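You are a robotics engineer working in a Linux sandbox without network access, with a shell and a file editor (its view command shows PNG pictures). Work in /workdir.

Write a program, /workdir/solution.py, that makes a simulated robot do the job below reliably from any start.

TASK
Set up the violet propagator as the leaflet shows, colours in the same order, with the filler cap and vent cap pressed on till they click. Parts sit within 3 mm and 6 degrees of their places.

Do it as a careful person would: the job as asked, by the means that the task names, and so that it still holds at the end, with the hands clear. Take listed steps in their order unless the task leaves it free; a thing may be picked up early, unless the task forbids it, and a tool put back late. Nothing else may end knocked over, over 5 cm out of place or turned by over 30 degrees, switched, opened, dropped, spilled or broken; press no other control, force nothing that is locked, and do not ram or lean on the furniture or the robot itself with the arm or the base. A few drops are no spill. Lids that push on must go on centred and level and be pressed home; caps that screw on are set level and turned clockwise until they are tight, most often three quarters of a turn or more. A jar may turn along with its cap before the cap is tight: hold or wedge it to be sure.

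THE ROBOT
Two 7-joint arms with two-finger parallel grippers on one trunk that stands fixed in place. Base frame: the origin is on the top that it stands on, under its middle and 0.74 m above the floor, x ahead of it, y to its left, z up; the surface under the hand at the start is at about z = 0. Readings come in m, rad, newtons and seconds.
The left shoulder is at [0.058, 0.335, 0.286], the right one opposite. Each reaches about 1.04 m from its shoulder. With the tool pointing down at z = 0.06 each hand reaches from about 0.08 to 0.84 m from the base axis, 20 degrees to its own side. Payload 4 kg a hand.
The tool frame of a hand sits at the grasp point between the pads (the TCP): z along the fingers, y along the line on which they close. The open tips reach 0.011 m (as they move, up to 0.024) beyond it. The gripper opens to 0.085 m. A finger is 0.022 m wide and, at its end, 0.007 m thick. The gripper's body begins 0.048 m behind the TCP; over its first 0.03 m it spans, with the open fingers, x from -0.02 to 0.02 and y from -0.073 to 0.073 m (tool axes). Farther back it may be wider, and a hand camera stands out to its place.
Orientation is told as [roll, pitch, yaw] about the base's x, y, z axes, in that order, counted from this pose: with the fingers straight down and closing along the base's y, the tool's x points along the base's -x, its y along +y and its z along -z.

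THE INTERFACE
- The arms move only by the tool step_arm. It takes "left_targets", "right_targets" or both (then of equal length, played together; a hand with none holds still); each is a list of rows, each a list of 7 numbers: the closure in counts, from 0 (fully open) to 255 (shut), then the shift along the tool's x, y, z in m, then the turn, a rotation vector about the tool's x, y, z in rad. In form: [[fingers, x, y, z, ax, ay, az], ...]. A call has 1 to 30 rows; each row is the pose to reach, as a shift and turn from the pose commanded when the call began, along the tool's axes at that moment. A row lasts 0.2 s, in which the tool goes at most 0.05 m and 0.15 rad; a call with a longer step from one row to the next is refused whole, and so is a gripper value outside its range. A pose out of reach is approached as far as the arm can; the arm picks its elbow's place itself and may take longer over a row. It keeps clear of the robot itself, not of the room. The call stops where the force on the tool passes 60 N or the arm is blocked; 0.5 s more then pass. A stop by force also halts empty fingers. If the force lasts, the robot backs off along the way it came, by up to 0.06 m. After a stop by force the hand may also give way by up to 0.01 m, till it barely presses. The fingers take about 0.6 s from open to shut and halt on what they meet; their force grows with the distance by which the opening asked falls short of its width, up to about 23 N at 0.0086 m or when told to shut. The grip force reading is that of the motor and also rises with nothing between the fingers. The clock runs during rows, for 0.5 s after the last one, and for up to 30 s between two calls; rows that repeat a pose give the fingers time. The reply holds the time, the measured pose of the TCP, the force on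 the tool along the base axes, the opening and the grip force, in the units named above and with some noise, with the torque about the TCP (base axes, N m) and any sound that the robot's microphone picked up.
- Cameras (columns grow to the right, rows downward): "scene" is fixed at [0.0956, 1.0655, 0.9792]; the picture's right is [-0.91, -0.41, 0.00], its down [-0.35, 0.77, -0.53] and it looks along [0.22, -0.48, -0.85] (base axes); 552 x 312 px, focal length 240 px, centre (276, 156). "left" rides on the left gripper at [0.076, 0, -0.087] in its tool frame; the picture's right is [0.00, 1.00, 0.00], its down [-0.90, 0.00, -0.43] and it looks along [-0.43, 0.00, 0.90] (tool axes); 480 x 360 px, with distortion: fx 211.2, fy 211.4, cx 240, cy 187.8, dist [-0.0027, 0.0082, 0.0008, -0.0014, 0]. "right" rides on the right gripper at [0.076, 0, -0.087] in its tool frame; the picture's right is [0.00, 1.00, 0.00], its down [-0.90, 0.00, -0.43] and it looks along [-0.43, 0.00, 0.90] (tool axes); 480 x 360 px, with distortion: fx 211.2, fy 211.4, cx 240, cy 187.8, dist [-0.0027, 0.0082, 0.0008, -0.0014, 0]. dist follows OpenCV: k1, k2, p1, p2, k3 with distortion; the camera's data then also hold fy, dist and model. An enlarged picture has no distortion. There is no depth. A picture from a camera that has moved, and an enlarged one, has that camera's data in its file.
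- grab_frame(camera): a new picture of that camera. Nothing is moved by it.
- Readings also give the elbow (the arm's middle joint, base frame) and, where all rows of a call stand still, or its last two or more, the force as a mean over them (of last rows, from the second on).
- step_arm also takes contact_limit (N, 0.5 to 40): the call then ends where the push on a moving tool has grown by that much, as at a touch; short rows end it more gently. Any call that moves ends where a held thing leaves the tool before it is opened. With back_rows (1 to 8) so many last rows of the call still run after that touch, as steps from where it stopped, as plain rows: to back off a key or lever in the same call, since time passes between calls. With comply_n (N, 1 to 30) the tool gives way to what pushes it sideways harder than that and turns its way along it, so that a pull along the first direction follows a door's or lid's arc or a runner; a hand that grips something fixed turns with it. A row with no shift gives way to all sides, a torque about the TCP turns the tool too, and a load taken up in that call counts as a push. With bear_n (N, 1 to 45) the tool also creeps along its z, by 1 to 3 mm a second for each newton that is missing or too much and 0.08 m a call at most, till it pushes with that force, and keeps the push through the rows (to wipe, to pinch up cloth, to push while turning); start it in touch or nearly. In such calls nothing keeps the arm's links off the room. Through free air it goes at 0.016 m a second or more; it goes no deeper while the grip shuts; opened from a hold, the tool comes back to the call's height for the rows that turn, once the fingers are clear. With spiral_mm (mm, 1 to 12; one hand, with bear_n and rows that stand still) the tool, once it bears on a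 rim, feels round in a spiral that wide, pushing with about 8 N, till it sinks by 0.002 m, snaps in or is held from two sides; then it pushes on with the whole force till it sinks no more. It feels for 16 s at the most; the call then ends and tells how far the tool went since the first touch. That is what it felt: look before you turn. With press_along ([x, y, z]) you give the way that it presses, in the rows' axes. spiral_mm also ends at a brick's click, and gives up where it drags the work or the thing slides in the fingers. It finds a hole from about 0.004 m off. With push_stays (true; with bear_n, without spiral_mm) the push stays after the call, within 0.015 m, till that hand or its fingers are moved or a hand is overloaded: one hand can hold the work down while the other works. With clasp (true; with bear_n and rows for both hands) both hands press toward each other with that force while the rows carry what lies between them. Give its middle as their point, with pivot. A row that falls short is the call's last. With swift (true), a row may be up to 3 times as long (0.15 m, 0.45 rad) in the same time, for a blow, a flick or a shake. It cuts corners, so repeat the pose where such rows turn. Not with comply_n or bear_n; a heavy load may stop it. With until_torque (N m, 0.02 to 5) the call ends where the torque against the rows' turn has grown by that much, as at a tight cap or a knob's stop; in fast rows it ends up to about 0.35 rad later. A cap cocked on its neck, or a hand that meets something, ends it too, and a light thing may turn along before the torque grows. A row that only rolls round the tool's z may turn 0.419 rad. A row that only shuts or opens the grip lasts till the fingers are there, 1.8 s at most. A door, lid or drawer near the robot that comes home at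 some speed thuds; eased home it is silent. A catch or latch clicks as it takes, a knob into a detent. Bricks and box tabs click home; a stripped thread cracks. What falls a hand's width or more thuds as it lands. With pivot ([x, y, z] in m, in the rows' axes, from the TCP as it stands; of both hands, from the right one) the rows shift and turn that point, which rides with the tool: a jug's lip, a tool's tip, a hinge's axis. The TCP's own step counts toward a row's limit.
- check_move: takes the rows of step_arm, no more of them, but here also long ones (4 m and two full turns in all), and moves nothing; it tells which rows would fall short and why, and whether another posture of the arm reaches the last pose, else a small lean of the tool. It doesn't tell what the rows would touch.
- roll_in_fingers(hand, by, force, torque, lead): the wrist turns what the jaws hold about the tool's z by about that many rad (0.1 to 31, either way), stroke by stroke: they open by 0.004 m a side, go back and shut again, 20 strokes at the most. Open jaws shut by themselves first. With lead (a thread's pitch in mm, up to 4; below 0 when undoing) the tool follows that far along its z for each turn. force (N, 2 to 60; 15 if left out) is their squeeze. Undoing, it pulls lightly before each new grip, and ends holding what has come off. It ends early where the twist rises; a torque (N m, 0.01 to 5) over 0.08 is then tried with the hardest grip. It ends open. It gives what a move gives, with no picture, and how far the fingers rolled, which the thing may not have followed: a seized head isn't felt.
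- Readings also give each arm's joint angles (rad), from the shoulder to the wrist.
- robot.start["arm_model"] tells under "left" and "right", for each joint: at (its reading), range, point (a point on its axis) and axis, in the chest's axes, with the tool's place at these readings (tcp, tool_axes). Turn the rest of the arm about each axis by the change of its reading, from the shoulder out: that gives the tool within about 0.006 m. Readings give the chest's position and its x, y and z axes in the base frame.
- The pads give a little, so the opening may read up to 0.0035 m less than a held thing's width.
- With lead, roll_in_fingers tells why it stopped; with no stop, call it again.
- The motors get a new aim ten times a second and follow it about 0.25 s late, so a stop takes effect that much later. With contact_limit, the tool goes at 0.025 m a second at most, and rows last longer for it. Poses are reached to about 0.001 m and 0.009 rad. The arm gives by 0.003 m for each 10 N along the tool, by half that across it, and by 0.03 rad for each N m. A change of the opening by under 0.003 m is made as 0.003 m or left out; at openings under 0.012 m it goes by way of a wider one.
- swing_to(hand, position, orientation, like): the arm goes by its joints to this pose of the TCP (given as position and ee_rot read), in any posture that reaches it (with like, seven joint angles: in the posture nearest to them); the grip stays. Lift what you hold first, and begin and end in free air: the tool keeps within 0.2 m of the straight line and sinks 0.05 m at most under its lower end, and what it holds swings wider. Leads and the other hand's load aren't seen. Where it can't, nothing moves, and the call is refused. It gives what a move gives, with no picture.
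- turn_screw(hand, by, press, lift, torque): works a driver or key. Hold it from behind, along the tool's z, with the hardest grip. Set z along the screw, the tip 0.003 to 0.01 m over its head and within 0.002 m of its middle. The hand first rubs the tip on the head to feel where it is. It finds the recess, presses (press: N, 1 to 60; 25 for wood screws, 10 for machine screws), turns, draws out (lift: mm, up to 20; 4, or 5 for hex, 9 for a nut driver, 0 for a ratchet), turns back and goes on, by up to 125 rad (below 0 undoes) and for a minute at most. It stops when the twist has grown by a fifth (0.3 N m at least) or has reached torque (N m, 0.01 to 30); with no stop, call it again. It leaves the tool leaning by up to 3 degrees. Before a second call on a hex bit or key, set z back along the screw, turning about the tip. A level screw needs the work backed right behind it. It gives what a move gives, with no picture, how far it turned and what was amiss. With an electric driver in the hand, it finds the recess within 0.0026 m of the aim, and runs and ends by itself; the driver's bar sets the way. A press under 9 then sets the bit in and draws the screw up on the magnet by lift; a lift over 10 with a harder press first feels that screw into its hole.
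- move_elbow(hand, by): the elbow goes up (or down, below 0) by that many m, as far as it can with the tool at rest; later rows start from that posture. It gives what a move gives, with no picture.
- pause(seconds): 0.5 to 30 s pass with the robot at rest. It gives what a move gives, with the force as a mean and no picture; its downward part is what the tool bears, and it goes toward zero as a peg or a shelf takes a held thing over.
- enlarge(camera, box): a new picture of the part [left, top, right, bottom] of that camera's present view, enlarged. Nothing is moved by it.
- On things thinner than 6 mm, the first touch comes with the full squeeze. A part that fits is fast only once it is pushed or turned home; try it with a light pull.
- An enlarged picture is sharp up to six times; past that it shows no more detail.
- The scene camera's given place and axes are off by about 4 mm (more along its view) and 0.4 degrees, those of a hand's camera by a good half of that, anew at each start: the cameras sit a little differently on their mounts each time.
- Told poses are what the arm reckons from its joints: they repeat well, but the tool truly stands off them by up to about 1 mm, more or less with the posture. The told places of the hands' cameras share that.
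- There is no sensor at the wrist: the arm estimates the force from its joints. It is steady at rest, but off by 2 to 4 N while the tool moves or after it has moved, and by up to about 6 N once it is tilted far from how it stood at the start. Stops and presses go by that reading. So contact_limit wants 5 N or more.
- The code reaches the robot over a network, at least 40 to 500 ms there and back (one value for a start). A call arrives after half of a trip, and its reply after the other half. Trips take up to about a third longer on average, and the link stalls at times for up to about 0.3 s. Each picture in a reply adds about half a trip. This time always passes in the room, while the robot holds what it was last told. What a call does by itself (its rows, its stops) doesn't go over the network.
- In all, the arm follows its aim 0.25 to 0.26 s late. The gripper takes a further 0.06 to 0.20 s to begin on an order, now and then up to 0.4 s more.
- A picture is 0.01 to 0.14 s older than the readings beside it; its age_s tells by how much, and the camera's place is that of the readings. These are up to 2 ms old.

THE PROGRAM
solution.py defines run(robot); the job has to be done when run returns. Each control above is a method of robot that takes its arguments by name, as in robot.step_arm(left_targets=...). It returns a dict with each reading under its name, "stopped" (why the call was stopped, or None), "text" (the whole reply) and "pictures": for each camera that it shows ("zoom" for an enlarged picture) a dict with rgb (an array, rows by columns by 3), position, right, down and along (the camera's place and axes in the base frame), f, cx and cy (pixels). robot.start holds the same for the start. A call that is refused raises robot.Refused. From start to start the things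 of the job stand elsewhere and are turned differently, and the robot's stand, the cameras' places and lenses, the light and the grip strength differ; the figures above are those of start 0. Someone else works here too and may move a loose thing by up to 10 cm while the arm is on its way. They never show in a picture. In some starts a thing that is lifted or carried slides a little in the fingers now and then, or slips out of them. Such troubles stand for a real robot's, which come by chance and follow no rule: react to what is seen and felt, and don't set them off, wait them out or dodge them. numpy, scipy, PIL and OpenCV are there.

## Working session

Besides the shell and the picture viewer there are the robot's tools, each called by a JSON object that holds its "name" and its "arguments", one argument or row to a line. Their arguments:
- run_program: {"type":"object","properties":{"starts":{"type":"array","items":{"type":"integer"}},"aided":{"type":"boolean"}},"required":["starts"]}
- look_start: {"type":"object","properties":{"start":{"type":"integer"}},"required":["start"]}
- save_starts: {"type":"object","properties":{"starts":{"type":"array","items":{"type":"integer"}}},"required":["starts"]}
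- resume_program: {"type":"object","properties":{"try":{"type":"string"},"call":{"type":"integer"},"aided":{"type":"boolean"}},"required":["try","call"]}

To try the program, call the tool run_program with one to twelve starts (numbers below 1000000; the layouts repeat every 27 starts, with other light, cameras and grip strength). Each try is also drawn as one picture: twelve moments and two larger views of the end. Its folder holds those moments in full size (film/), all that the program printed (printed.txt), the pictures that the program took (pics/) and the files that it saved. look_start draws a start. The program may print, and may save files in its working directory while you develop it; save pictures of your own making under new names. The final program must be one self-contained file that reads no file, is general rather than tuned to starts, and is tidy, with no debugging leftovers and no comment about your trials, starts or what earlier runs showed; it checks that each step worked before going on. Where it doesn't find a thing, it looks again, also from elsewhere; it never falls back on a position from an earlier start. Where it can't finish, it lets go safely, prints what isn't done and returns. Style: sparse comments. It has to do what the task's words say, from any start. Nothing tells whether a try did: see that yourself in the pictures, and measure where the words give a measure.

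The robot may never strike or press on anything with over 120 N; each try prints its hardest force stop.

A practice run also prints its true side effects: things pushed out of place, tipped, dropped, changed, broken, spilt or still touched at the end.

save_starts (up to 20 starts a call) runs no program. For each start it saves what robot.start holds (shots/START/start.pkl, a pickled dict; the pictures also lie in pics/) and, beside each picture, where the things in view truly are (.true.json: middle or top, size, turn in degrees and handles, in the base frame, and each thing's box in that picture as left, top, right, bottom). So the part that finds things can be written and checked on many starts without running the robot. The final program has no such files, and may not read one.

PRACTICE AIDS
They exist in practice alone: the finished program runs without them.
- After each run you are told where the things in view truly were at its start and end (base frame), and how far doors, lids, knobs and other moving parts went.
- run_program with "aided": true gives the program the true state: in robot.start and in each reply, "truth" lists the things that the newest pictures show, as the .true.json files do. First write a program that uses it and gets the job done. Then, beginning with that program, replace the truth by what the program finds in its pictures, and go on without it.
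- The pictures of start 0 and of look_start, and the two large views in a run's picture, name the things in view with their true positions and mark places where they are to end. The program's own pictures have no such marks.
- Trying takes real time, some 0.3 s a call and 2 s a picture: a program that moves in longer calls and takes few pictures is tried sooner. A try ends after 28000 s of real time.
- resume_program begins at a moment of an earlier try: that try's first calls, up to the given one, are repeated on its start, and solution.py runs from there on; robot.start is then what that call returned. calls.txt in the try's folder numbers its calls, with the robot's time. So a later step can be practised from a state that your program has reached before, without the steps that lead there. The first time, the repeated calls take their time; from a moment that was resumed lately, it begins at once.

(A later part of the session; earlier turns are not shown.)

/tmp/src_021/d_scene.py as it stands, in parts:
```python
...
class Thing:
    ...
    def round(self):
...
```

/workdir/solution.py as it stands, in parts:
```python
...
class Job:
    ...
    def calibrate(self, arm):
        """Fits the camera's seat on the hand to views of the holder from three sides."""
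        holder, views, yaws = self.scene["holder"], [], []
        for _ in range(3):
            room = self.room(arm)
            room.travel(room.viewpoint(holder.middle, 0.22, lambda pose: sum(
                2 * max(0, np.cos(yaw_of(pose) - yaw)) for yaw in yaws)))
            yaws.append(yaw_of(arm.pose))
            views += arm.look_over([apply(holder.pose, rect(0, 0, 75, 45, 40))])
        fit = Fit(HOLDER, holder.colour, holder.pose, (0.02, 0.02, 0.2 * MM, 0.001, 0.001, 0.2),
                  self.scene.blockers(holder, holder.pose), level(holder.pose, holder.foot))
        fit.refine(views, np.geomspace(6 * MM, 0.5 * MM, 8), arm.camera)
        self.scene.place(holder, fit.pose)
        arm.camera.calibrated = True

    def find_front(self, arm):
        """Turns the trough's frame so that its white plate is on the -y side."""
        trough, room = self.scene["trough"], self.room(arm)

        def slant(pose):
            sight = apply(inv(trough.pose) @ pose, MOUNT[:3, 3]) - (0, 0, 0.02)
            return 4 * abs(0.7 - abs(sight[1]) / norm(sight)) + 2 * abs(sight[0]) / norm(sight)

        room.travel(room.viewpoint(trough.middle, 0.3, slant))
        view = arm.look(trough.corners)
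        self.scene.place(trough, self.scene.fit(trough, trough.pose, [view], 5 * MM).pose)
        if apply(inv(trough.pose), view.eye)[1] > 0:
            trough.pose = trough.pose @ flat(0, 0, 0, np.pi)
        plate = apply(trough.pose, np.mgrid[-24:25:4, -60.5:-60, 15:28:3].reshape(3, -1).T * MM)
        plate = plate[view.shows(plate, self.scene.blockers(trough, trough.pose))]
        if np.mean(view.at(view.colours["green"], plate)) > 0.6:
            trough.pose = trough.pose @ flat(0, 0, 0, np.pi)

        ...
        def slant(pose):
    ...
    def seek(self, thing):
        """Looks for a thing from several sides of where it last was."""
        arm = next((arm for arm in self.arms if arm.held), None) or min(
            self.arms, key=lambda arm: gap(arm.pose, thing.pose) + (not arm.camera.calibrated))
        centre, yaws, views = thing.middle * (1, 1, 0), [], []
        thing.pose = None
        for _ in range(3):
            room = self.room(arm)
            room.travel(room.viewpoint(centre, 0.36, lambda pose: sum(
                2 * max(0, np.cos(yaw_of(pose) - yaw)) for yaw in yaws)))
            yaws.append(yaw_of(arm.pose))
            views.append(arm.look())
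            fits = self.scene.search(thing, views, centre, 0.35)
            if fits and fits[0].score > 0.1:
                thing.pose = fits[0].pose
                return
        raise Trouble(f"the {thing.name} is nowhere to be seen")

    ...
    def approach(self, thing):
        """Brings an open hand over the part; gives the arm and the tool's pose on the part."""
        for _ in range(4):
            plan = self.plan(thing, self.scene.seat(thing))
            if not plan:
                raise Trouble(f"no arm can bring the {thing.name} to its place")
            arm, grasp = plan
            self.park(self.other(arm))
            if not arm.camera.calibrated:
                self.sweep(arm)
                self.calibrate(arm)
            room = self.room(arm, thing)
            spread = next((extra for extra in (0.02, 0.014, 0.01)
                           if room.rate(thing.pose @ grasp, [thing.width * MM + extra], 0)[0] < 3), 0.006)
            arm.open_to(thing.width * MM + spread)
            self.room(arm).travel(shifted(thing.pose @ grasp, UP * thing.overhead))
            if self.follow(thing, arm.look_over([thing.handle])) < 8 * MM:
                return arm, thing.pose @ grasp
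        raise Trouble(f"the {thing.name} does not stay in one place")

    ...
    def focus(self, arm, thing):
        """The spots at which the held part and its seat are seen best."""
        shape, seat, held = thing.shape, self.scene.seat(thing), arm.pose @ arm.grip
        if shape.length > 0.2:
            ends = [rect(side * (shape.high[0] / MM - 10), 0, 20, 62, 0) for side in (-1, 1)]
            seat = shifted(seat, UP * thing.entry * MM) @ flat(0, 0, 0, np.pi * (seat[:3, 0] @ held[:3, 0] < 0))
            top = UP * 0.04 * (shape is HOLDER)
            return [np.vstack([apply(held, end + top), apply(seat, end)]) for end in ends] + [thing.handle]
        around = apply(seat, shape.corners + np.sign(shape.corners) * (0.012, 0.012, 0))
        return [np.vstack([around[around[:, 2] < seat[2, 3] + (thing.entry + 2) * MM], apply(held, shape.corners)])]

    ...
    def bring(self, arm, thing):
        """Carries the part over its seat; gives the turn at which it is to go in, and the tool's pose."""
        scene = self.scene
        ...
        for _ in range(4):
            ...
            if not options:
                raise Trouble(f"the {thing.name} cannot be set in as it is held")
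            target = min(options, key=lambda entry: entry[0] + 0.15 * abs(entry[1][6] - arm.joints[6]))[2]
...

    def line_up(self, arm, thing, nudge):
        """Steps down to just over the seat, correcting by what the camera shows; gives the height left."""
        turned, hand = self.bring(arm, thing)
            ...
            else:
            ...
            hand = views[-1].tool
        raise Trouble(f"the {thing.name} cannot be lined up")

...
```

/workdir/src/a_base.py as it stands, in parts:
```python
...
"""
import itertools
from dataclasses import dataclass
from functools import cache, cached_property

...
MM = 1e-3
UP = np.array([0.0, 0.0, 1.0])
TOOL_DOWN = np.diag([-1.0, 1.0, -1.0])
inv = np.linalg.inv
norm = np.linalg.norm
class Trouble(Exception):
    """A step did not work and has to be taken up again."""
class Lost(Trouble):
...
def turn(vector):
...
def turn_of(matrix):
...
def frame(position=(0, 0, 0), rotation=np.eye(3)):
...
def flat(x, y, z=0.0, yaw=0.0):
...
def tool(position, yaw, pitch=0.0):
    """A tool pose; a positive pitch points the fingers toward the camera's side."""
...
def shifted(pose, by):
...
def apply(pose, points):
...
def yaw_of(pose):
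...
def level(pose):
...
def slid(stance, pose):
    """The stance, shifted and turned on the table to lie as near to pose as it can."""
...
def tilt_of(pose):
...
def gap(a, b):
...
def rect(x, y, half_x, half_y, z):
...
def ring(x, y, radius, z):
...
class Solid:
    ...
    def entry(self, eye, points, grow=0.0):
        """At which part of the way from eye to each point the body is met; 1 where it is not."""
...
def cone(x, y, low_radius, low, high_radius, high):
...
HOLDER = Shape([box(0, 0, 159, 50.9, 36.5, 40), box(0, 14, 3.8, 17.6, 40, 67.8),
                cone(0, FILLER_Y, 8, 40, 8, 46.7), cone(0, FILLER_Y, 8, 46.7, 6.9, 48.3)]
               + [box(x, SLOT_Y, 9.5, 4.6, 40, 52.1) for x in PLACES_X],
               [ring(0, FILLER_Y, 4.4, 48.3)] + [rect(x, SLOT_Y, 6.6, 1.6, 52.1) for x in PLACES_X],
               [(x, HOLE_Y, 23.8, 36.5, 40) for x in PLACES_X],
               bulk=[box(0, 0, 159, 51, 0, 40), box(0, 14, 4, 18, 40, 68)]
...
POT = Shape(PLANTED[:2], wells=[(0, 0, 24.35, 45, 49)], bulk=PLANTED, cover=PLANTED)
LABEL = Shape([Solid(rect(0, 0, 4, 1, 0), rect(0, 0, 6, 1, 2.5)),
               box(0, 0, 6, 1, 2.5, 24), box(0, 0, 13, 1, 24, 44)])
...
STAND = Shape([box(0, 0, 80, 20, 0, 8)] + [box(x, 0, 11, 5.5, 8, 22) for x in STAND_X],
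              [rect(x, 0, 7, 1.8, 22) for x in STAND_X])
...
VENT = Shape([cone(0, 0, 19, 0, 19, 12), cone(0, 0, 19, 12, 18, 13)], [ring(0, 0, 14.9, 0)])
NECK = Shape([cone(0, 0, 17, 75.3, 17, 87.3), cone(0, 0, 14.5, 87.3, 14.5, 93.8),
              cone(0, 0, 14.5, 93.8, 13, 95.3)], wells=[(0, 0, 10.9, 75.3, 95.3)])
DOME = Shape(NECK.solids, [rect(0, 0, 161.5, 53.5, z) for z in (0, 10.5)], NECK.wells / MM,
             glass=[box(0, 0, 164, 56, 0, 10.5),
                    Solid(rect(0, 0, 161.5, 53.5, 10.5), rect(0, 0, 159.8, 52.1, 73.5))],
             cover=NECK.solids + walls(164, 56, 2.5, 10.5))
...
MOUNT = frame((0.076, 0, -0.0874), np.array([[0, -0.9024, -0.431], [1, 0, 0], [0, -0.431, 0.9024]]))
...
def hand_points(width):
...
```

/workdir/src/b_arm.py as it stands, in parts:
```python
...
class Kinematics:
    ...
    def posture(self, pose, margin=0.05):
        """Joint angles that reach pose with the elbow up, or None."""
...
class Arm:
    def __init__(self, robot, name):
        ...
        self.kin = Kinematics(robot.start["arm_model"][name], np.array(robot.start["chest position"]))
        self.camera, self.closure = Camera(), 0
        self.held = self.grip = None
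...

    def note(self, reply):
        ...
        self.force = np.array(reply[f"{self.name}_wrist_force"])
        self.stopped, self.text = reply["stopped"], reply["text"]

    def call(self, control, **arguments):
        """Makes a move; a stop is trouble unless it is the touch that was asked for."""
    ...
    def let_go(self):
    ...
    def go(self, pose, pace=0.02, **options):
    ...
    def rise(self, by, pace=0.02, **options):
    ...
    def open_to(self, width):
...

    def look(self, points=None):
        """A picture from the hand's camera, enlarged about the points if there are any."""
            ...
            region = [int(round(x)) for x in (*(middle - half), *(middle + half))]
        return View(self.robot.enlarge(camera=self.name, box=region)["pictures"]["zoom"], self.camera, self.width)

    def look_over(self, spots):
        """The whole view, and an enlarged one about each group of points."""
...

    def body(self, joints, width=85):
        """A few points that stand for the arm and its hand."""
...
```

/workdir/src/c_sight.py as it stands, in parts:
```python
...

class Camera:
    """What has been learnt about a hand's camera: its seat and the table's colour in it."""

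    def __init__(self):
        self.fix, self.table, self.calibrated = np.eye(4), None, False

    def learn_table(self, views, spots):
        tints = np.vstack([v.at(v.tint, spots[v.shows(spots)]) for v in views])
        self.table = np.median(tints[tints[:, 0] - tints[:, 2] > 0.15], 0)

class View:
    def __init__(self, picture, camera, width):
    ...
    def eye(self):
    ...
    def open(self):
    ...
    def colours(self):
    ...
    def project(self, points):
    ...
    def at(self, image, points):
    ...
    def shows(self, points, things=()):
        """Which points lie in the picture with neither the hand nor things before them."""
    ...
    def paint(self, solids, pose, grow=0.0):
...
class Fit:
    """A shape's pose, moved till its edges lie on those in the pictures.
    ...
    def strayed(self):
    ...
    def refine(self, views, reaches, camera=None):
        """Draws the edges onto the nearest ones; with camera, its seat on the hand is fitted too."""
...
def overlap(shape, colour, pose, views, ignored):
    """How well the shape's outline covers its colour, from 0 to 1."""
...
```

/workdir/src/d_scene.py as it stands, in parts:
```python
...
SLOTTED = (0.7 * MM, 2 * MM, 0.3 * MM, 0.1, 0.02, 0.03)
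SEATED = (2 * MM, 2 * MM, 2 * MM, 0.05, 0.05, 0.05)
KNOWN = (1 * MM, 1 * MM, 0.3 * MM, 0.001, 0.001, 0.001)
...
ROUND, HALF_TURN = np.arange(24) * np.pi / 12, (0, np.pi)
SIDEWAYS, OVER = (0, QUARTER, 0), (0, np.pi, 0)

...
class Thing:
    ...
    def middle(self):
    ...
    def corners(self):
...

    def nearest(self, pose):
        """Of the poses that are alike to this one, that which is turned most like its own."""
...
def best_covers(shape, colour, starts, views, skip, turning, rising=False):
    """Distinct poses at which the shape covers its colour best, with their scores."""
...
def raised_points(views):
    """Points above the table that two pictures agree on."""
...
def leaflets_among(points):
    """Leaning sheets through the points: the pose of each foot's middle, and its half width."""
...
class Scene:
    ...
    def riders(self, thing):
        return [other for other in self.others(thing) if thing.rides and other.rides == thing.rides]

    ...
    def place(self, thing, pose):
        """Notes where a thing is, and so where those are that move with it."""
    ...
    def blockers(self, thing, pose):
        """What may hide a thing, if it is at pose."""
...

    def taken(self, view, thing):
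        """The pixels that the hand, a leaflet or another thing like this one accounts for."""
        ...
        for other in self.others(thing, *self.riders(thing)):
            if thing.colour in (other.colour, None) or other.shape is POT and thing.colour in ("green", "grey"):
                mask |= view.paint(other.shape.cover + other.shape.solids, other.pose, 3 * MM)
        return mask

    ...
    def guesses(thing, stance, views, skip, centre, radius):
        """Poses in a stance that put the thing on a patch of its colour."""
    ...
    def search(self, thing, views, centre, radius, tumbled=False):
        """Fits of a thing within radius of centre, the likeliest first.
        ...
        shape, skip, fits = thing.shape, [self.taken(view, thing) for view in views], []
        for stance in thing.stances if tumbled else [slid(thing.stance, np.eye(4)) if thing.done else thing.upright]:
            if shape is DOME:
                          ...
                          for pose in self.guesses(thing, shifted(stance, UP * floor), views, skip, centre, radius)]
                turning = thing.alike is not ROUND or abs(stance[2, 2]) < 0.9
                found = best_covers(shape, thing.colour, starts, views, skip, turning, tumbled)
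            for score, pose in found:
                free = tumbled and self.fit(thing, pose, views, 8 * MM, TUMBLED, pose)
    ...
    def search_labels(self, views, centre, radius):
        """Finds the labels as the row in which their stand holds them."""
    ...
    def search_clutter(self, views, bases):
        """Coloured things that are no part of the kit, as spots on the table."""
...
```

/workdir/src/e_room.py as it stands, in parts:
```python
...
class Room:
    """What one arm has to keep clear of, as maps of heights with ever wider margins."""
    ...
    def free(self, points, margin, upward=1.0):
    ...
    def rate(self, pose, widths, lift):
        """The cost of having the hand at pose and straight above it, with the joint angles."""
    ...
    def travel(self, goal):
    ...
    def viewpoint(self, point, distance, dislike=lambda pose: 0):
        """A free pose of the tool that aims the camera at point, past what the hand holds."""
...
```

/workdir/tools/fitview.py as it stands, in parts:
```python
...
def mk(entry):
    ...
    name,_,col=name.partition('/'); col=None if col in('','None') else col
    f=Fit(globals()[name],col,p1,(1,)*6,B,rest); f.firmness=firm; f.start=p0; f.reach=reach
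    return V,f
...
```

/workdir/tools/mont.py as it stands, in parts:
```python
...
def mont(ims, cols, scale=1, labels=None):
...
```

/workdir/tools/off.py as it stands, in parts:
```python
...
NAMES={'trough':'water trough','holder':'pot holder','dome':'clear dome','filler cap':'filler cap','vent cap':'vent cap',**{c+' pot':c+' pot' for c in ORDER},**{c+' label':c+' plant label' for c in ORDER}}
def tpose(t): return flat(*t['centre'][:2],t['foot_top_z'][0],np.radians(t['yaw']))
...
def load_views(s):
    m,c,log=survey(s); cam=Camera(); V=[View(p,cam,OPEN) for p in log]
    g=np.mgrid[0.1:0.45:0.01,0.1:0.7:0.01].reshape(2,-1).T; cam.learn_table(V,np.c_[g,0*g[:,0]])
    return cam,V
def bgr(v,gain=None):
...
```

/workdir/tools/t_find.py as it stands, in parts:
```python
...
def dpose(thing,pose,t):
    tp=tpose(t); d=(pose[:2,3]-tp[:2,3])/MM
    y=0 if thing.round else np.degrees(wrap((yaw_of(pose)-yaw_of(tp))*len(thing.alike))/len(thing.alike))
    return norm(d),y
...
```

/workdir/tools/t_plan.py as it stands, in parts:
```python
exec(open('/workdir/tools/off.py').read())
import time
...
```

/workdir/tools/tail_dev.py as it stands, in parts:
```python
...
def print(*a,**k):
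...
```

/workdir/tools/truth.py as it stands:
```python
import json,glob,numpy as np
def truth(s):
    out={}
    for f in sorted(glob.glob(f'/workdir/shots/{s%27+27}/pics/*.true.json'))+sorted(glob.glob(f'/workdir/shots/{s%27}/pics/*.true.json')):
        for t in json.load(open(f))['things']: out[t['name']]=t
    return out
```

```bash
cd /workdir; cat > src/f_job.py <<'P'


# ---------------------------------------------------------------- the job

PITCHES = np.arange(-6, 7) * 0.15
NUDGES = np.array([(0, 0), (0, 0), (0, 2), (0, -2), (0, 0), (2, 0), (-2, 0), (0, 4), (0, -4)])


def awkward(pose):
    """What it costs to have the hand lean like this."""
    pitch = np.arcsin(np.clip(pose[2, 0], -1, 1))
    return 0.9 * abs(pitch) + pitch ** 2 - 0.35 * pitch + 6 * abs(pose[2, 1]) if pose[2, 2] < -0.5 else np.inf


def unlike(yaws):
    """A dislike of poses that face the same way as these."""
    return lambda pose: sum(2 * max(0, np.cos(yaw_of(pose) - yaw)) for yaw in yaws)


def abeam(thing, sine):
    """A dislike of poses from which a thing's long side is not seen at this slant."""
    def dislike(pose):
        sight = apply(inv(thing.pose) @ pose, MOUNT[:3, 3]) - thing.shape.middle
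        return (4 * abs(sine * norm(sight) - abs(sight[1])) + 2 * abs(sight[0])) / norm(sight)
    return dislike


class Job:
    """The left arm does the work; the right one only brings it what is out of its reach."""

    def __init__(self, robot):
        self.scene, self.troubles = Scene(), (Trouble, robot.Refused)
        self.arms = self.left, self.right = Arm(robot, "left"), Arm(robot, "right")
        self.sweeps = 0
        for arm in self.arms:
            self.scene.visited += [arm.body(arm.joints)[:, :2], ring(*arm.kin.shoulder[:2] / MM, 200, 0)[:, :2]]

    def other(self, arm):
        return self.right if arm is self.left else self.left

    def room(self, arm, *left_out):
        return Room(self.scene, arm, self.other(arm), left_out + (arm.held,))

    def parking(self, arm):
        bearing = 1.1 * (arm is self.left)
        return tool(arm.kin.around(bearing, 0.22, 0.45), bearing + np.pi + np.copysign(1.5, arm.kin.side))

    def park(self, arm):
        if gap(arm.pose, self.parking(arm)) > 0.02:
            self.room(arm).travel(self.parking(arm))

    def face(self, arm, point, distance, dislike):
        self.park(self.other(arm))
        room = self.room(arm)
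        room.travel(room.viewpoint(point, distance, dislike))

    # ------------------------------------------------------------ finding things

    def sweep(self):
        """Pictures from all round the left arm's foot, each time from other places."""
        arm, views = self.left, []
        self.park(self.right)
        bearings = np.radians([95, 63, 31, -1, -30, -58]) - 0.2 * (self.sweeps % 2)
        stops = [(bearing, 0.05) for bearing in np.linspace(bearings[-1], bearings[0], 5)]
        for bearing, pitch in stops + [(bearing, 0.75) for bearing in bearings]:
            pose = tool(arm.kin.around(bearing, 0.31 - 0.05 * (self.sweeps % 3), 0.36), bearing + np.pi, pitch)
            self.scene.visited.append(apply(pose, hand_points(85)[::50])[:, :2])
            try:
                self.room(arm).travel(pose)
                views.append(arm.look())
            except self.troubles:
                self.scene.visited.pop()
        self.sweeps += 1
        return views

    def survey(self):
        views = self.sweep()
        self.left.learn_table(views)
        self.right.learn_table([self.right.look()])
        bases = [cone(*arm.kin.shoulder[:2] / MM, 55, 0, 55, 340) for arm in self.arms]
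        if not self.scene.take_stock(views, bases):
            self.scene.take_stock(views + self.sweep(), bases)

    def calibrate(self):
        """Fits the camera's seat on the hand to views of the holder from three sides."""
        arm, holder, views, yaws = self.left, self.scene["holder"], [], []
        for _ in range(3):
            self.face(arm, holder.middle, 0.22, unlike(yaws))
            yaws.append(yaw_of(arm.pose))
            views += arm.look_over([apply(holder.pose, rect(0, 0, 75, 45, 40))])
            if self.follow(holder, views[-2:]) > 8 * MM and len(yaws) > 1:
                raise Trouble("the holder has moved while it was measured")
        fit = Fit(HOLDER, holder.colour, holder.pose, (0.02, 0.02, 0.2 * MM, 0.001, 0.001, 0.2),
                  self.scene.blockers(holder, holder.pose), level(holder.pose))
        fit.refine(views, np.geomspace(6 * MM, 0.5 * MM, 8), arm.camera)
        self.scene.place(holder, fit.pose)

    def find_front(self):
        """Turns the trough's frame so that its white plate is on the -y side."""
        trough = self.scene["trough"]
        self.face(self.left, trough.middle, 0.3, abeam(trough, 0.7))
        view = self.left.look(trough.corners)
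        self.follow(trough, [view])
        if apply(inv(trough.pose), view.eye)[1] > 0:
            trough.pose = trough.pose @ flat(0, 0, 0, np.pi)
        plate = apply(trough.pose, np.mgrid[-24:25:4, -60.5:-60, 15:28:3].reshape(3, -1).T * MM)
        plate = plate[view.shows(plate, self.scene.blockers(trough, trough.pose))]
        if np.mean(view.at(view.colours["green"], plate)) > 0.6:
            trough.pose = trough.pose @ flat(0, 0, 0, np.pi)

    def read_labels(self):
        """Looks at the row of labels from the side, to tell which stands where."""
        scene, stand = self.scene, self.scene["stand"]
        if stand.pose is not None:
            self.face(self.left, stand.middle + UP * 0.03, 0.25, abeam(stand, 0.65))
            if scene.search_labels([self.left.look(apply(stand.pose, rect(0, 0, 140, 50, 40)))], stand.middle, 0.2):
                return
        scene.search_labels(self.sweep(), WORKPLACE, 0.85)
        raise Trouble("the labels were not where they seemed to be")

    def follow(self, thing, views):
        """Measures a thing afresh in a whole view and enlarged ones; gives how far it has moved."""
        scene, before = self.scene, thing.pose
        if thing.slotted:
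            stand = scene.measure(scene["stand"], views)
            if thing.rides and stand.score > 0.2:
                scene.place(scene["stand"], stand.pose)
            fit = scene.refit(thing, views[1:], 3 * MM)
        else:
            fit = scene.measure(thing, views)
        if fit.score < 0.08:
            raise Lost(thing)
        if thing.slotted:
            thing.pose = fit.pose
        else:
            scene.place(thing, thing.nearest(fit.pose))
        return gap(before, thing.pose)

    def look_around(self, arm, thing, centre):
        """Looks for a thing from three sides of centre; gives its fit, or None."""
        views, yaws, fit = [], [], None
        tumbled = bool(thing.support) and not thing.done
        for _ in range(3):
            self.face(arm, centre, 0.16 + 0.4 * thing.shape.length if fit else 0.34, unlike(yaws))
            yaws.append(yaw_of(arm.pose))
            around = fit and apply(fit.pose, thing.shape.middle) + (0.03 + thing.shape.length / 2) * CUBE
            views.append(arm.look(around, past_load=True))
            fit = next((fit for fit in self.scene.search(thing, views, centre, 0.3, tumbled) if fit.score > 0.02), None)
            if fit:
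                centre = apply(fit.pose, thing.shape.middle)
        return fit if fit and fit.score > 0.04 else None

    def seek(self, thing):
        """Looks for a thing about its last place, and then wherever a sweep shows its like."""
        scene = self.scene

        def centres():
            if thing.pose is not None:
                yield thing.middle * (1, 1, 0)
            for fit in scene.search(thing, self.sweep(), WORKPLACE, 0.85, not thing.done)[:3]:
                yield apply(fit.pose, thing.shape.middle)

        for centre in centres():
            arm = self.right if self.right.held or norm(centre - self.left.kin.shoulder) > 0.85 else self.left
            if fit := self.look_around(arm, thing, centre):
                thing.stance = fit.rest
                if thing.shape is LABEL and not thing.slotted:
                    thing.rides = None
                scene.place(thing, thing.nearest(fit.pose) if thing.rides and thing.pose is not None else fit.pose)
                scene.clutter = [spot for spot in scene.clutter if norm(spot - thing.middle[:2]) > 0.045]
                return
        raise Trouble(f"the {thing.name} is nowhere to be seen")

    # ------------------------------------------------------------ choosing a way

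    @staticmethod
    def options(room, thing, hold, pose, grasp, lift):
        """Costs, postures and poses of the tool at which it can have this grasp of a part at pose."""
        widths = np.array([0, 6 * MM]) + hold.width * MM
        for angle in thing.alike:
            hand = pose @ flat(0, 0, 0, angle) @ grasp
            if awkward(hand) < 3:
                cost, joints = room.rate(hand, widths, lift)
                if cost < np.inf:
                    yield cost + awkward(hand), joints, hand

    def goals(self, thing):
        """Where to take a part: to its seat, or else to an open place on the table, upright if it can be."""
        yield [self.scene.seat(thing)]
        room, places = self.room(self.left, thing), np.array(self.scene.places)
        spots = sorted(((a + b) / 2 for a, b in itertools.combinations_with_replacement(places, 2)),
                       key=lambda spot: abs(norm(spot - self.left.kin.shoulder[:2]) - 0.38))
        for stance in thing.stances:
            yaws = ROUND[::3] if thing.turns(stance) else (0,)
            poses = [flat(*spot, 0, yaw) @ stance for spot in spots for yaw in yaws]
            yield [pose for margin in (55, 25) for pose in poses
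                   if room.free(apply(pose, thing.shape.skin[::20]) * (1, 1, 0) + UP * MM, margin, 0)][:60]

    def best_grasp(self, arm, thing, goals):
        """The hold, and the tool's pose on the part, by which an arm best takes it to one of the goals."""
        other = self.other(arm)
        joints, other.joints = other.joints, other.kin.posture(self.parking(other))
        room = self.room(arm, thing)
        other.joints = joints
        grasps = []
        for rank, hold in enumerate(thing.holds):
            for yaw, pitch in itertools.product(hold.yaws, PITCHES):
                grasp, extra = hold.grasp(yaw, pitch), 3 * rank + 2 * np.cos(yaw) ** 2 * (thing.shape is DOME)
                least = sum(min(awkward(pose @ flat(0, 0, 0, angle) @ grasp) for angle in thing.alike)
                            for pose in (thing.pose, goals[0]))
                grasps.append((least + extra, extra, hold, grasp))
        best, choice = np.inf, None
        for least, extra, hold, grasp in sorted(grasps, key=lambda entry: entry[0]):
            if least >= best:
                break
            picks = list(self.options(room, thing, hold, thing.pose, grasp, 0.035))
            puts = picks and next(filter(None, (
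                list(self.options(room, thing, hold, goal, grasp, thing.clear * MM)) for goal in goals)), [])
            for (pick_cost, start, pick), (put_cost, end, _) in itertools.product(picks, puts):
                cost = extra + pick_cost + put_cost + 0.15 * abs(end[6] - start[6]) + 0.08 * abs(start[6] - arm.joints[6])
                if cost < best:
                    best, choice = cost, (hold, inv(thing.pose) @ pick)
        return choice

    def plan(self, thing):
        for tier, goals in enumerate(self.goals(thing)):
            for arm in self.arms if tier else [self.left]:
                if choice := goals and self.best_grasp(arm, thing, goals):
                    return arm, *choice
        raise Trouble(f"no hand can get at the {thing.name}")

    def way_to(self, arm, room, goal):
        """The tool's pose at which the held part is at goal, or None."""
        thing = arm.held
        options = self.options(room, thing, thing.hold, goal, inv(arm.grip), thing.clear * MM)
        best = min(options, key=lambda entry: entry[0] + 0.15 * abs(entry[1][6] - arm.joints[6]), default=None)
        return best and best[2]

    # ------------------------------------------------------------ taking a part

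    def approach(self, thing):
        """Brings an open hand over the part; gives the arm and the tool's pose on the part."""
        for _ in range(4):
            arm, thing.hold, grasp = self.plan(thing)
            self.park(self.other(arm))
            room, width = self.room(arm, thing), thing.hold.width * MM
            arm.open_to(next((width + extra for extra in (0.02, 0.014, 0.01)
                              if room.rate(thing.pose @ grasp, [width + extra], 0)[0] < 3), width + 0.006))
            self.room(arm).travel(shifted(thing.pose @ grasp, UP * thing.overhead))
            if self.follow(thing, arm.look_over([thing.handle])) < 8 * MM:
                return arm, grasp
        raise Trouble(f"the {thing.name} does not stay in one place")

    def take(self, thing):
        arm, grasp = self.approach(thing)
        spread, target, hold = arm.width, thing.pose @ grasp, thing.hold
        arm.go(shifted(target, UP * (thing.overhead - 0.012)))
        arm.go(target, 0.005, contact_limit=8)
        view = arm.look(thing.handle)
        fit = self.scene.refit(thing, [view], 4 * MM)
        if gap(arm.pose, target) < 3 * MM and gap(fit.pose, thing.pose) < 4 * MM and fit.score > 0.04:
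            arm.open_to(0)
        if not hold.fits(arm.width):
            arm.open_to(spread)
            arm.rise(thing.overhead)
            raise Lost(thing)
        arm.held, arm.grip, thing.rides, thing.held = thing, inv(view.tool) @ fit.pose, None, True
        if thing.shape is LABEL:
            pinch = frame(apply(arm.grip, hold.point))
            square = frame(rotation=turn(np.cross(arm.grip[:3, :3] @ grasp[:3, 1], (0, 1, 0))))
            arm.grip = pinch @ square @ inv(pinch) @ arm.grip
        arm.grip[1, 3] -= apply(arm.grip, hold.point)[1]
        arm.rise(0.035, 0.008)
        thing.pose = arm.pose @ arm.grip
        self.check_grip(arm, [arm.look(thing.corners)], 3)
        return arm

    def check_grip(self, arm, views, doubt=1):
        """Measures how the held part sits in the fingers, and whether it has slid down in them."""
        thing, hand = arm.held, views[-1].tool
        pose, give = hand @ arm.grip, np.array(thing.hold.give)
        fit, slipped = (self.scene.fit(thing, pose, views, reach, give, pose, axes=hand, pivot=thing.hold.point)
                        for reach, give in ((doubt * MM, doubt * give), (7 * MM, 3 * give + (0, 0, 5 * MM, 0, 0, 0))))
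        if slipped.score > 1.3 * fit.score + 0.05:
            fit = slipped
        arm.grip, thing.pose = inv(hand) @ fit.pose, fit.pose

    # ------------------------------------------------------------ setting it in

    def focus(self, arm, thing):
        """The spots at which the held part and its seat are seen best."""
        shape, seat, held = thing.shape, self.scene.seat(thing), arm.pose @ arm.grip
        if shape.length > 0.2:
            ends = [rect(side * (shape.high[0] / MM - 10), 0, 20, 62, 0) for side in (-1, 1)]
            seat = shifted(seat, UP * thing.entry * MM) @ flat(0, 0, 0, np.pi * (seat[:3, 0] @ held[:3, 0] < 0))
            top = UP * 0.04 * (shape is HOLDER)
            return [np.vstack([apply(held, end + top), apply(seat, end)]) for end in ends] + [thing.handle]
        around = apply(seat, shape.corners + np.sign(shape.corners) * (0.012, 0.012, 0))
        return [np.vstack([around[around[:, 2] < seat[2, 3] + (thing.entry + 2) * MM], apply(held, shape.corners)])]

    def check_support(self, thing, views, reach):
        scene, support = self.scene, self.scene[thing.support]
        if support.shape is DOME:
            support.pose = scene.fit(support, support.pose, views, 3 * MM, KNOWN, shape=NECK).pose
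        else:
            scene.place(support, scene.fit(support, support.pose, views, reach, KNOWN).pose)

    def guide(self, thing):
        """The thing by which a part's seat is found."""
        return self.scene["trough" if thing.support == "dome" else thing.support]

    def bring(self, arm, thing):
        """Carries the part over its seat; gives the turn at which it is to go in, and the tool's pose."""
        scene = self.scene
        for _ in range(4):
            room = self.room(arm)
            target = self.way_to(arm, room, scene.seat(thing))
            if target is None:
                raise Trouble(f"the {thing.name} cannot be set in as it is held")
            turned = inv(scene.seat(thing)) @ target @ arm.grip
            room.travel(shifted(target, UP * thing.clear * MM))
            thing.pose = arm.pose @ arm.grip
            views = arm.look_over(self.focus(arm, thing))
            self.check_grip(arm, views[1:])
            if self.follow(self.guide(thing), views) < 8 * MM:
                self.check_support(thing, views[1:], 1 * MM)
                return turned, views[-1].tool
        raise Trouble(f"the {self.guide(thing).name} does not stay in one place")

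    def line_up(self, arm, thing, nudge):
        """Steps down to just over the seat, correcting by what the camera shows; gives the height left."""
        turned, hand = self.bring(arm, thing)
        foot = thing.shape.corners[thing.shape.corners[:, 2] < thing.shape.low[2] + 1 * MM]
        for attempt in range(7):
            seat = self.scene.seat(thing) @ flat(*nudge) @ turned
            off = apply(inv(seat) @ hand @ arm.grip, foot) - foot
            height, aside = off[:, 2].min(), np.abs(off[:, :2]).max(0)
            if height < (thing.entry + 6) * MM and np.all(aside < np.array(thing.play) * MM * (1 + attempt / 2)):
                return off[:, 2].mean()
            hover = 1.0 if (thing.entry + 2.7) * MM < height < (thing.entry + 7) * MM else 4.0
            step = inv(hand) @ shifted(seat, UP * (thing.entry + hover) * MM) @ inv(arm.grip)
            if norm(turn_of(step)) > 0.2:
                break
            arm.step(step, 0.006)
            thing.pose = arm.pose @ arm.grip
            if thing.blind:
                views = [arm.look()]
            else:
                views = [arm.look(points) for points in self.focus(arm, thing)[:2]]
                self.check_grip(arm, views)
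                self.check_support(thing, views, 2 * MM)
            hand = views[-1].tool
        raise Trouble(f"the {thing.name} cannot be lined up")

    @staticmethod
    def lower(arm, height):
        """Goes down till the hand or its load bears on something; gives the height that is left."""
        floor = arm.pose[2, 3] - height
        if height > 0.02:
            arm.rise(0.008 - height, 0.004, contact_limit=6)
        if not arm.stopped:
            arm.rise(floor - 4 * MM - arm.pose[2, 3], 0.0012, contact_limit=6)
        return arm.pose[2, 3] - floor

    @staticmethod
    def press(arm):
        """Presses down till a click is heard; gives whether it was."""
        for force in (30, 38):
            if not arm.clicked:
                arm.rise(-0.012, 0.0012, contact_limit=force)
        return arm.clicked

    @staticmethod
    def release(arm):
        thing = arm.let_go()
        arm.open_to(thing.hold.width * MM + 6 * MM)
        arm.rise(thing.overhead, 0.01)

    def put_down(self, arm):
        thing, room = arm.held, self.room(arm)
        for goal in itertools.chain.from_iterable(itertools.islice(self.goals(thing), 1, None)):
            target = self.way_to(arm, room, goal)
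            if target is not None:
                room.travel(shifted(target, UP * 0.03))
                self.lower(arm, 0.03)
                thing.stance = goal
                return self.release(arm)
        raise Trouble(f"there is no place for the {thing.name}")

    def set_in(self, arm, thing):
        scene, arm.clicked = self.scene, False
        for count, nudge in enumerate(NUDGES * thing.play * MM):
            if count == len(NUDGES) // 2:
                self.seek(self.guide(thing))
            left = self.lower(arm, self.line_up(arm, thing, nudge))
            if left < thing.home * MM:
                break
            arm.rise(thing.clear * MM - left, 0.008)
        else:
            self.put_down(arm)
            raise Lost(thing)
        if thing.clicks:
            self.press(arm)
        self.release(arm)
        if thing.clicks and not arm.clicked:
            arm.open_to(0)
            self.lower(arm, 0.03)
            self.press(arm)
            arm.rise(0.03)
        if not (arm.clicked if thing.clicks else self.seated(arm, thing)):
            raise Lost(thing)
        thing.stance = flat(0, 0, scene[thing.support].stance[2, 3] + thing.seat[2] * MM)
        thing.pose = slid(thing.stance, thing.pose if thing.shape is DOME else scene.seat(thing))
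        thing.rides, thing.done = "trough", True

    def seated(self, arm, thing):
        """Whether the part, now let go, sits in its place; if in doubt, seen from a second side."""
        scene = self.scene
        for second in (False, True):
            if second:
                self.face(arm, thing.middle, 0.16 + 0.4 * thing.shape.length, unlike([yaw_of(arm.pose)]))
            thing.pose = thing.nearest(scene.seat(thing))
            views = [arm.look(thing.corners)] + [arm.look(thing.handle) for _ in range(thing.shape is DOME)]
            if thing.shape.length < 0.2:
                self.check_support(thing, views, 2 * MM)
            seat = thing.nearest(scene.seat(thing))
            fit = scene.fit(thing, seat, views, 3 * MM, SEATED, seat)
            if fit.score > 0.1 and norm(fit.strayed()[:3]) < 4 * MM and tilt_of(fit.pose) < 0.15:
                thing.pose = fit.pose
                return True
        return False

    def install(self, thing):
        """Takes a part to its seat, by way of the table if it has to be turned over or handed on."""
        for _ in range(4):
            arm = next((arm for arm in self.arms if arm.held), None) or self.take(thing)
            if arm is self.left and self.way_to(arm, self.room(arm), self.scene.seat(thing)) is not None:
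                return self.set_in(arm, thing)
            self.put_down(arm)
        raise Trouble(f"the {thing.name} cannot be brought to its place")

    # ------------------------------------------------------------ the whole

    def insist(self, step, *arguments):
        """Repeats a step till it works; whatever gets lost on the way is looked for first."""
        for _ in range(8):
            try:
                for thing in self.scene.things.values():
                    if thing.lost:
                        self.seek(thing)
                return step(*arguments)
            except self.troubles as trouble:
                print(f"Trying again: {trouble}.")
        raise Trouble("too many tries")

    def prepare(self):
        for step in (self.survey, self.calibrate, self.find_front, self.read_labels):
            self.insist(step)

    def assemble(self):
        for thing in self.scene.things.values():
            if thing.support and not thing.done:
                self.insist(self.install, thing)

    def finish(self):
        """Puts down what is still held, takes the hands away and tells what is left."""
        for arm in self.arms:
            with suppress(*self.troubles):
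                if arm.held:
                    self.put_down(arm)
            with suppress(*self.troubles):
                if arm.held:
                    self.lower(arm, arm.pose[2, 3])
                    self.release(arm)
                self.park(arm)
        left = [thing.name for thing in self.scene.things.values() if thing.support and not thing.done]
        print(f"Not in place: {', '.join(left)}." if left else "The propagator is set up.")


def run(robot):
    job = Job(robot)
    try:
        with suppress(Trouble):
            job.prepare()
            job.assemble()
    finally:
        job.finish()
P
python3 - <<'P'
def sub(s,a,b,n=1):
    assert s.count(a)==n,(a,s.count(a))
    return s.replace(a,b)
def between(s,a,b,new):
    i=s.index(a); j=s.index(b,i) if b else len(s)
    return s[:i]+new+s[j:]
p='src/a_base.py'; s=open(p).read()
s=sub(s,"import itertools\n","import itertools\nfrom contextlib import suppress\n")
s=sub(s,"TOOL_DOWN = ","CUBE = np.array(list(itertools.product((-1, 1), repeat=3)))\nTOOL_DOWN = ")
open(p,'w').write(s)

p='src/b_arm.py'; s=open(p).read()
s=sub(s,"self.camera, self.closure = Camera(), 0","self.camera, self.closure, self.clicked = Camera(), 0, False")
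s=sub(s,'''        self.stopped, self.text = reply["stopped"], reply["text"]
''','''        self.stopped, self.text = reply["stopped"], reply["text"]
        self.clicked |= "snap" in self.text or "click" in self.text
''')
s=sub(s,"def look(self, points=None):","def look(self, points=None, past_load=False):")
s=sub(s,'''        return View(self.robot.enlarge(camera=self.name, box=region)["pictures"]["zoom"], self.camera, self.width)
''','''        view = View(self.robot.enlarge(camera=self.name, box=region)["pictures"]["zoom"], self.camera, self.width)
        if past_load and self.held:
            self.held.pose = view.tool @ self.grip
            view.open = view.open & ~view.paint(self.held.shape.cover, self.held.pose, 2 * MM)
        return view
''')
s=sub(s,'''    def body(self''','''    def learn_table(self, views):
        """Notes the colour that the table ahead of the arm has in its camera."""
        spots = np.mgrid[0.1:0.4:0.01, -0.3:0.3:0.01, 0:1].reshape(3, -1).T + self.kin.shoulder * (0, 1, 0)
        tints = np.vstack([view.at(view.tint, spots[view.shows(spots)]) for view in views])
        warmth = tints[:, 0] - tints[:, 2]
        self.camera.table = np.median(tints[warmth >= min(0.15, np.median(warmth))], 0)

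    def body(self''')
open(p,'w').write(s)

p='src/c_sight.py'; s=open(p).read()
s=between(s,'class Camera:','class View:','''class Camera:
    """What has been learnt about a hand's camera: its seat and the table's colour in it."""

    def __init__(self):
        self.fix, self.table = np.eye(4), None


''')
open(p,'w').write(s)

p='src/d_scene.py'; s=open(p).read()
s=sub(s,"SIDEWAYS, OVER =","WORKPLACE = np.array([0.3, 0.35, 0])\nSIDEWAYS, OVER =")
s=sub(s,'''    def nearest(self, pose):''','''    def turns(self, stance):
        """Whether a turn on the table makes a difference to it in this stance."""
        return self.alike is not ROUND or abs(stance[2, 2]) < 0.9

    def nearest(self, pose):''')
s=sub(s,"[slid(thing.stance, np.eye(4)) if thing.done else thing.upright]","[thing.stance]")
s=sub(s,'''                turning = thing.alike is not ROUND or abs(stance[2, 2]) < 0.9
                found = best_covers(shape, thing.colour, starts, views, skip, turning, tumbled)
''','''                found = best_covers(shape, thing.colour, starts, views, skip, thing.turns(stance), tumbled)
''')
s=sub(s,'''    def taken(self''','''    def refit(self, thing, views, reach):
        if thing.slotted:
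            return self.fit(thing, thing.pose, views, reach, SLOTTED, pivot=UP * 7 * MM)
        return self.fit(thing, thing.pose, views, reach)

    def measure(self, thing, views):
        """The best fit of a thing at its place, or near it if it may have been moved."""
        fit, starts = self.refit(thing, views, 5 * MM), []
        if fit.score < 0.7 and thing.shape.length > 0.1:
            starts += [thing.pose @ flat(x * MM, y * MM) for x, y in ((12, 0), (-12, 0), (24, 0), (-24, 0), (0, 12), (0, -12))]
        if fit.score < (0.7 if starts else 0.25) and thing.shape is not STAND:
            starts += [other.pose for other in self.search(thing, views[:1], thing.middle, 0.15)]
        others = [self.fit(thing, pose, views, 5 * MM) for pose in starts]
        return max([fit] + [other for other in others if other.score > 1.15 * fit.score], key=lambda fit: fit.score)

    def taken(self''')
s=sub(s,"if thing.colour in (other.colour, None) or other.shape is POT and","if other.held or thing.colour in (other.colour, None) or other.shape is POT and")
s=sub(s,"mask |= view.paint(other.shape.cover + other.shape.solids, other.pose, 3 * MM)\n        return mask","mask |= view.paint(other.shape.cover + other.shape.solids, other.pose, 3 * MM)\n        return mask")
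s+='''
    def take_stock(self, views, bases):
        """Finds all things in a sweep's pictures; gives whether each was seen clearly."""
        self.leaflets = leaflets_among(raised_points(views))
        loose = [thing for thing in self.things.values() if thing.shape not in (LABEL, STAND)]
        for thing in self.things.values():
            thing.pose = thing.rides = None
        for thing in loose:
            fits = self.search(thing, views, WORKPLACE, 0.85)
            thing.lost = True
            if fits and fits[0].score > 0.02:
                self.place(thing, fits[0].pose)
        self["trough"].rides = "trough"
        found = self.search_labels(views, WORKPLACE, 0.85)
        self.places = [thing.middle[:2] for thing in self.others()]
        self.search_clutter(views, bases)
        return found and not any(thing.lost for thing in loose)
'''
s=sub(s,'''        return [other for other in self.others(thing) if thing.rides and other.rides == thing.rides]''','''        return [other for other in self.others(thing) if thing.pose is not None and thing.rides and other.rides == thing.rides]''')
open(p,'w').write(s)

# tools
p='tools/off.py'; s=open(p).read()
s=sub(s,"cam.learn_table(V,np.c_[g,0*g[:,0]])","sp=np.c_[g,0*g[:,0]]; t=np.vstack([v.at(v.tint,sp[v.shows(sp)]) for v in V]); cam.table=np.median(t[t[:,0]-t[:,2]>.15],0)")
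open(p,'w').write(s)
p='tools/t_find.py'; s=open(p).read()
s=s.replace("thing.round","thing.alike is ROUND")
open(p,'w').write(s)
p='tools/fitview.py'; s=open(p).read()
s=s.replace("(1,)*6,B,rest)","(1,)*6,B,rest)")
open(p,'w').write(s)
P
cd tools; (python3 t_find.py 115 116 117 118 119 121 0 4 5 > /tmp/a.txt &  python3 t_find.py 6 7 9 12 16 21 23 24 25 > /tmp/b.txt; wait); cat /tmp/a.txt /tmp/b.txt | cut -c1-200 | sed -E 's/ [0-9]+\/-?[0-9] / /g'
```

```text
115 tro 0.42(0.07)|hol 0.42(0.00)|pin 0.12(0.02)|blu 0.17|yel 0.12(0.00)|pur 0.14|fil 0.29(0.04)|dom 0.32|ven 0.63(0.09)|lab [2, 2, 2, 2] 31s
116 tro 0.31(0.01)|hol 0.41(0.05)|pin 0.11(0.02)|blu 0.19|yel 0.06|pur 0.12|fil 0.42|dom 0.27|ven 0.36(0.13)|lab [5, 5, 5, 5] 31s
117 tro 0.22|hol 0.18(0.01)|pin 0.04(0.01)|blu 0.07|yel 0.03(0.00)|pur 0.10(0.00)|fil 0.43(0.03)|dom 0.23|ven 0.20(0.11)|lab [3, 158, 3, 3] 27s
118 tro 0.30(0.02)|hol 0.32(0.02)|pin 0.04(0.01)|blu 0.06|yel 0.02(0.01)|pur 0.11|fil 0.38(0.08)|dom 0.18|ven 0.43(0.09)|lab [2, 1, 2, 1] 30s
119 tro 0.17(0.08)|hol 0.24(0.02)|pin 0.05(0.01)|blu 0.06(0.00)|yel 0.05(0.00)|pur 0.05|fil 0.29(0.02)|dom 0.34|ven 0.26(0.10)|lab [1, 1, 2, 1] 37s
121 tro 0.34(0.04)|hol 0.35(0.00)|pin 0.14(0.01)|blu 0.20(0.00)|yel 0.02(0.01)|pur 0.17(0.00)|fil 0.52(0.01)|dom 0.32|ven 0.40(0.10)|lab [3, 1, 3, 1] 36s
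0 tro 0.27|hol 0.17(0.01)|pin 0.06(0.00)|blu 0.13|yel 0.04(0.00)|pur 0.08(0.00)|fil 0.41(0.01)|dom 0.25|ven 0.21(0.07)|lab [1, 1, 0, 2] 32s
4 tro 0.26|hol 818/-10 0.00(0.00)!!!|pin 0.13(0.01)|blu 0.11(0.00)|yel 0.04(0.00)|pur 0.28|fil 0.40(0.04)|dom 0.07|ven 0.40(0.10)|lab [1, 2, 2, 2] 33s
5 tro 0.27|hol 623/62 0.00(0.00)!!!|pin 0.06(0.01)|blu 0.11(0.01)|yel 0.07(0.00)|pur 0.15(0.00)|fil 0.50(0.04)|dom 0.32|ven 0.48(0.09)|lab [5, 5, 4, 5] 27s
6 tro 0.17(0.01)|hol 0.28(0.01)|pin 0.08(0.01)|blu 0.14(0.00)|yel 0.01(0.00)|pur 0.13|fil 0.37(0.02)|dom 0.18|ven 0.40(0.16)|lab [7, 9, 6, 7] 32s
7 tro 0.36(0.05)|hol 0.35(0.01)|pin 0.09(0.00)|blu 0.11|yel 0.07(0.00)|pur 0.14(0.00)|fil 0.20(0.03)|dom 0.28|ven 0.41(0.06)|lab [2, 1, 2, 3] 29s
9 tro 0.17(0.01)|hol 1452/120 0.00(0.00)!!!|pin 0.10(0.01)|blu 0.08|yel 0.02|pur 0.11|fil 0.08(0.02)|dom 0.13|ven 0.13(0.12)!!!|lab [3, 3, 3, 4] 24s
12 tro 0.33(0.01)|hol 0.42(0.01)|pin 0.20(0.00)|blu 0.21(0.00)|yel 0.12(0.01)|pur 0.34(0.00)|fil 0.42|dom 0.32|ven 0.30(0.19)|lab [231, 266, 246, 223] 27s
16 tro 0.58(0.03)|hol 0.43(0.01)|pin 0.11(0.00)|blu 0.33(0.00)|yel 0.10(0.01)|pur 0.30|fil 0.60(0.02)|dom 0.48|ven 0.49(0.08)|lab [1, 1, 2, 3] 31s
21 tro 0.29|hol 0.24(0.01)|pin 0.11(0.01)|blu 0.20(0.00)|yel 0.03(0.01)|pur 0.07|fil 0.20(0.00)|dom 0.23|ven 0.28(0.22)|lab [3, 160, 4, 2] 33s
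23 tro 0.37(0.03)|hol 0.34(0.01)|pin 0.08(0.02)|blu 0.15(0.01)|yel 0.10(0.00)|pur 0.14|fil 0.35(0.00)|dom 0.37|ven 0.40(0.09)|lab [2, 2, 3, 3] 31s
24 tro 0.24(0.02)|hol 0.38(0.01)|pin 0.10(0.01)|blu 0.05(0.01)|yel 0.05(0.00)|pur 0.08(0.00)|fil 0.34(0.06)!!!|dom 0.29|ven 0.30(0.09)|lab [1, 3, 1, 4] 38s
25 tro 0.40(0.04)|hol 0.43(0.01)|pin 0.15(0.01)|blu 0.31(0.00)|yel 0.05(0.00)|pur 0.24(0.00)|fil 0.30(0.03)|dom 0.40|ven 0.50(0.10)|lab [1, 0, 1, 1] 30s
```

```bash
cd /workdir/tools; cat > /tmp/d.py <<'P'
import sys; sys.path.insert(0,'/workdir/tools')
from off import *
ims=[]
for s in (9,21,12):
    cam,V=load_views(s); sc=Scene(); sc.leaflets=leaflets_among(raised_points(V)); T=truth(s)
    for n in ('trough','holder','pink pot','blue pot','yellow pot','purple pot'): sc[n].pose=tpose(T[NAMES[n]]) if NAMES[n] in T else None
    if s==9:
        th=sc['holder']; p=th.pose; th.pose=None; skip=[sc.taken(v,th) for v in V]
        G=sc.guesses(th,th.stance,V,skip,WORKPLACE,.85)
        print(len(G),overlap(HOLDER,'grey',p,V,skip),sorted([(round(overlap(HOLDER,'grey',g,V,skip),2),round(gap(g,p)*1e3)) for g in G])[::-1][:14])
        print([(round(f.score,3),round(f.support,2),round(f.share,2),round(gap(f.pose,p)*1e3)) for f in sc.search(th,V,WORKPLACE,.85)])
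        th.pose=p
    fits=sc.search(sc['vent cap'],V,WORKPLACE,.85)
    for f in fits[:2]:
        print(s,np.round(f.pose[:3,3],3),'%.2f %.2f %.2f'%(f.score,f.support,f.share))
        c=apply(f.pose,VENT.middle)
        for v in sorted([v for v in V if v.shows(c[None])[0]],key=lambda v:norm(v.eye-c))[:3]:
            ims.append(cv2.resize(cv2.getRectSubPix(bgr(v),(50,50),tuple(map(float,v.project(c)))),(200,200),interpolation=cv2.INTER_CUBIC))
cv2.imwrite('/workdir/v/f.png',mont(ims,6))
P
python3 /tmp/d.py
```

```text
176 0.689182358144825 [(np.float64(0.64), 886), (np.float64(0.64), 861), (np.float64(0.63), 871), (np.float64(0.62), 1047), (np.float64(0.61), 1487), (np.float64(0.6), 1487), (np.float64(0.6), 1047), (np.float64(0.59), 950), (np.float64(0.59), 886), (np.float64(0.58), 871), (np.float64(0.56), 861), (np.float64(0.55), 950), (np.float64(0.5), 727), (np.float64(0.49), 1388)]
[(np.float64(0.002), np.float64(0.16), np.float64(0.99), 1452), (np.float64(0.0), np.float64(0.03), np.float64(0.76), 883), (np.float64(0.0), np.float64(0.02), np.float64(0.87), 891)]
9 [0.186 0.11  0.   ] 0.13 0.60 0.99
9 [ 0.193  0.523 -0.   ] 0.13 0.62 0.65
21 [0.31  0.193 0.001] 0.28 0.78 0.69
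21 [ 0.291 -0.388  0.   ] 0.22 0.70 0.98
12 [ 0.259  0.216 -0.   ] 0.30 0.80 0.76
12 [-0.155 -0.264 -0.   ] 0.19 0.66 1.00
```

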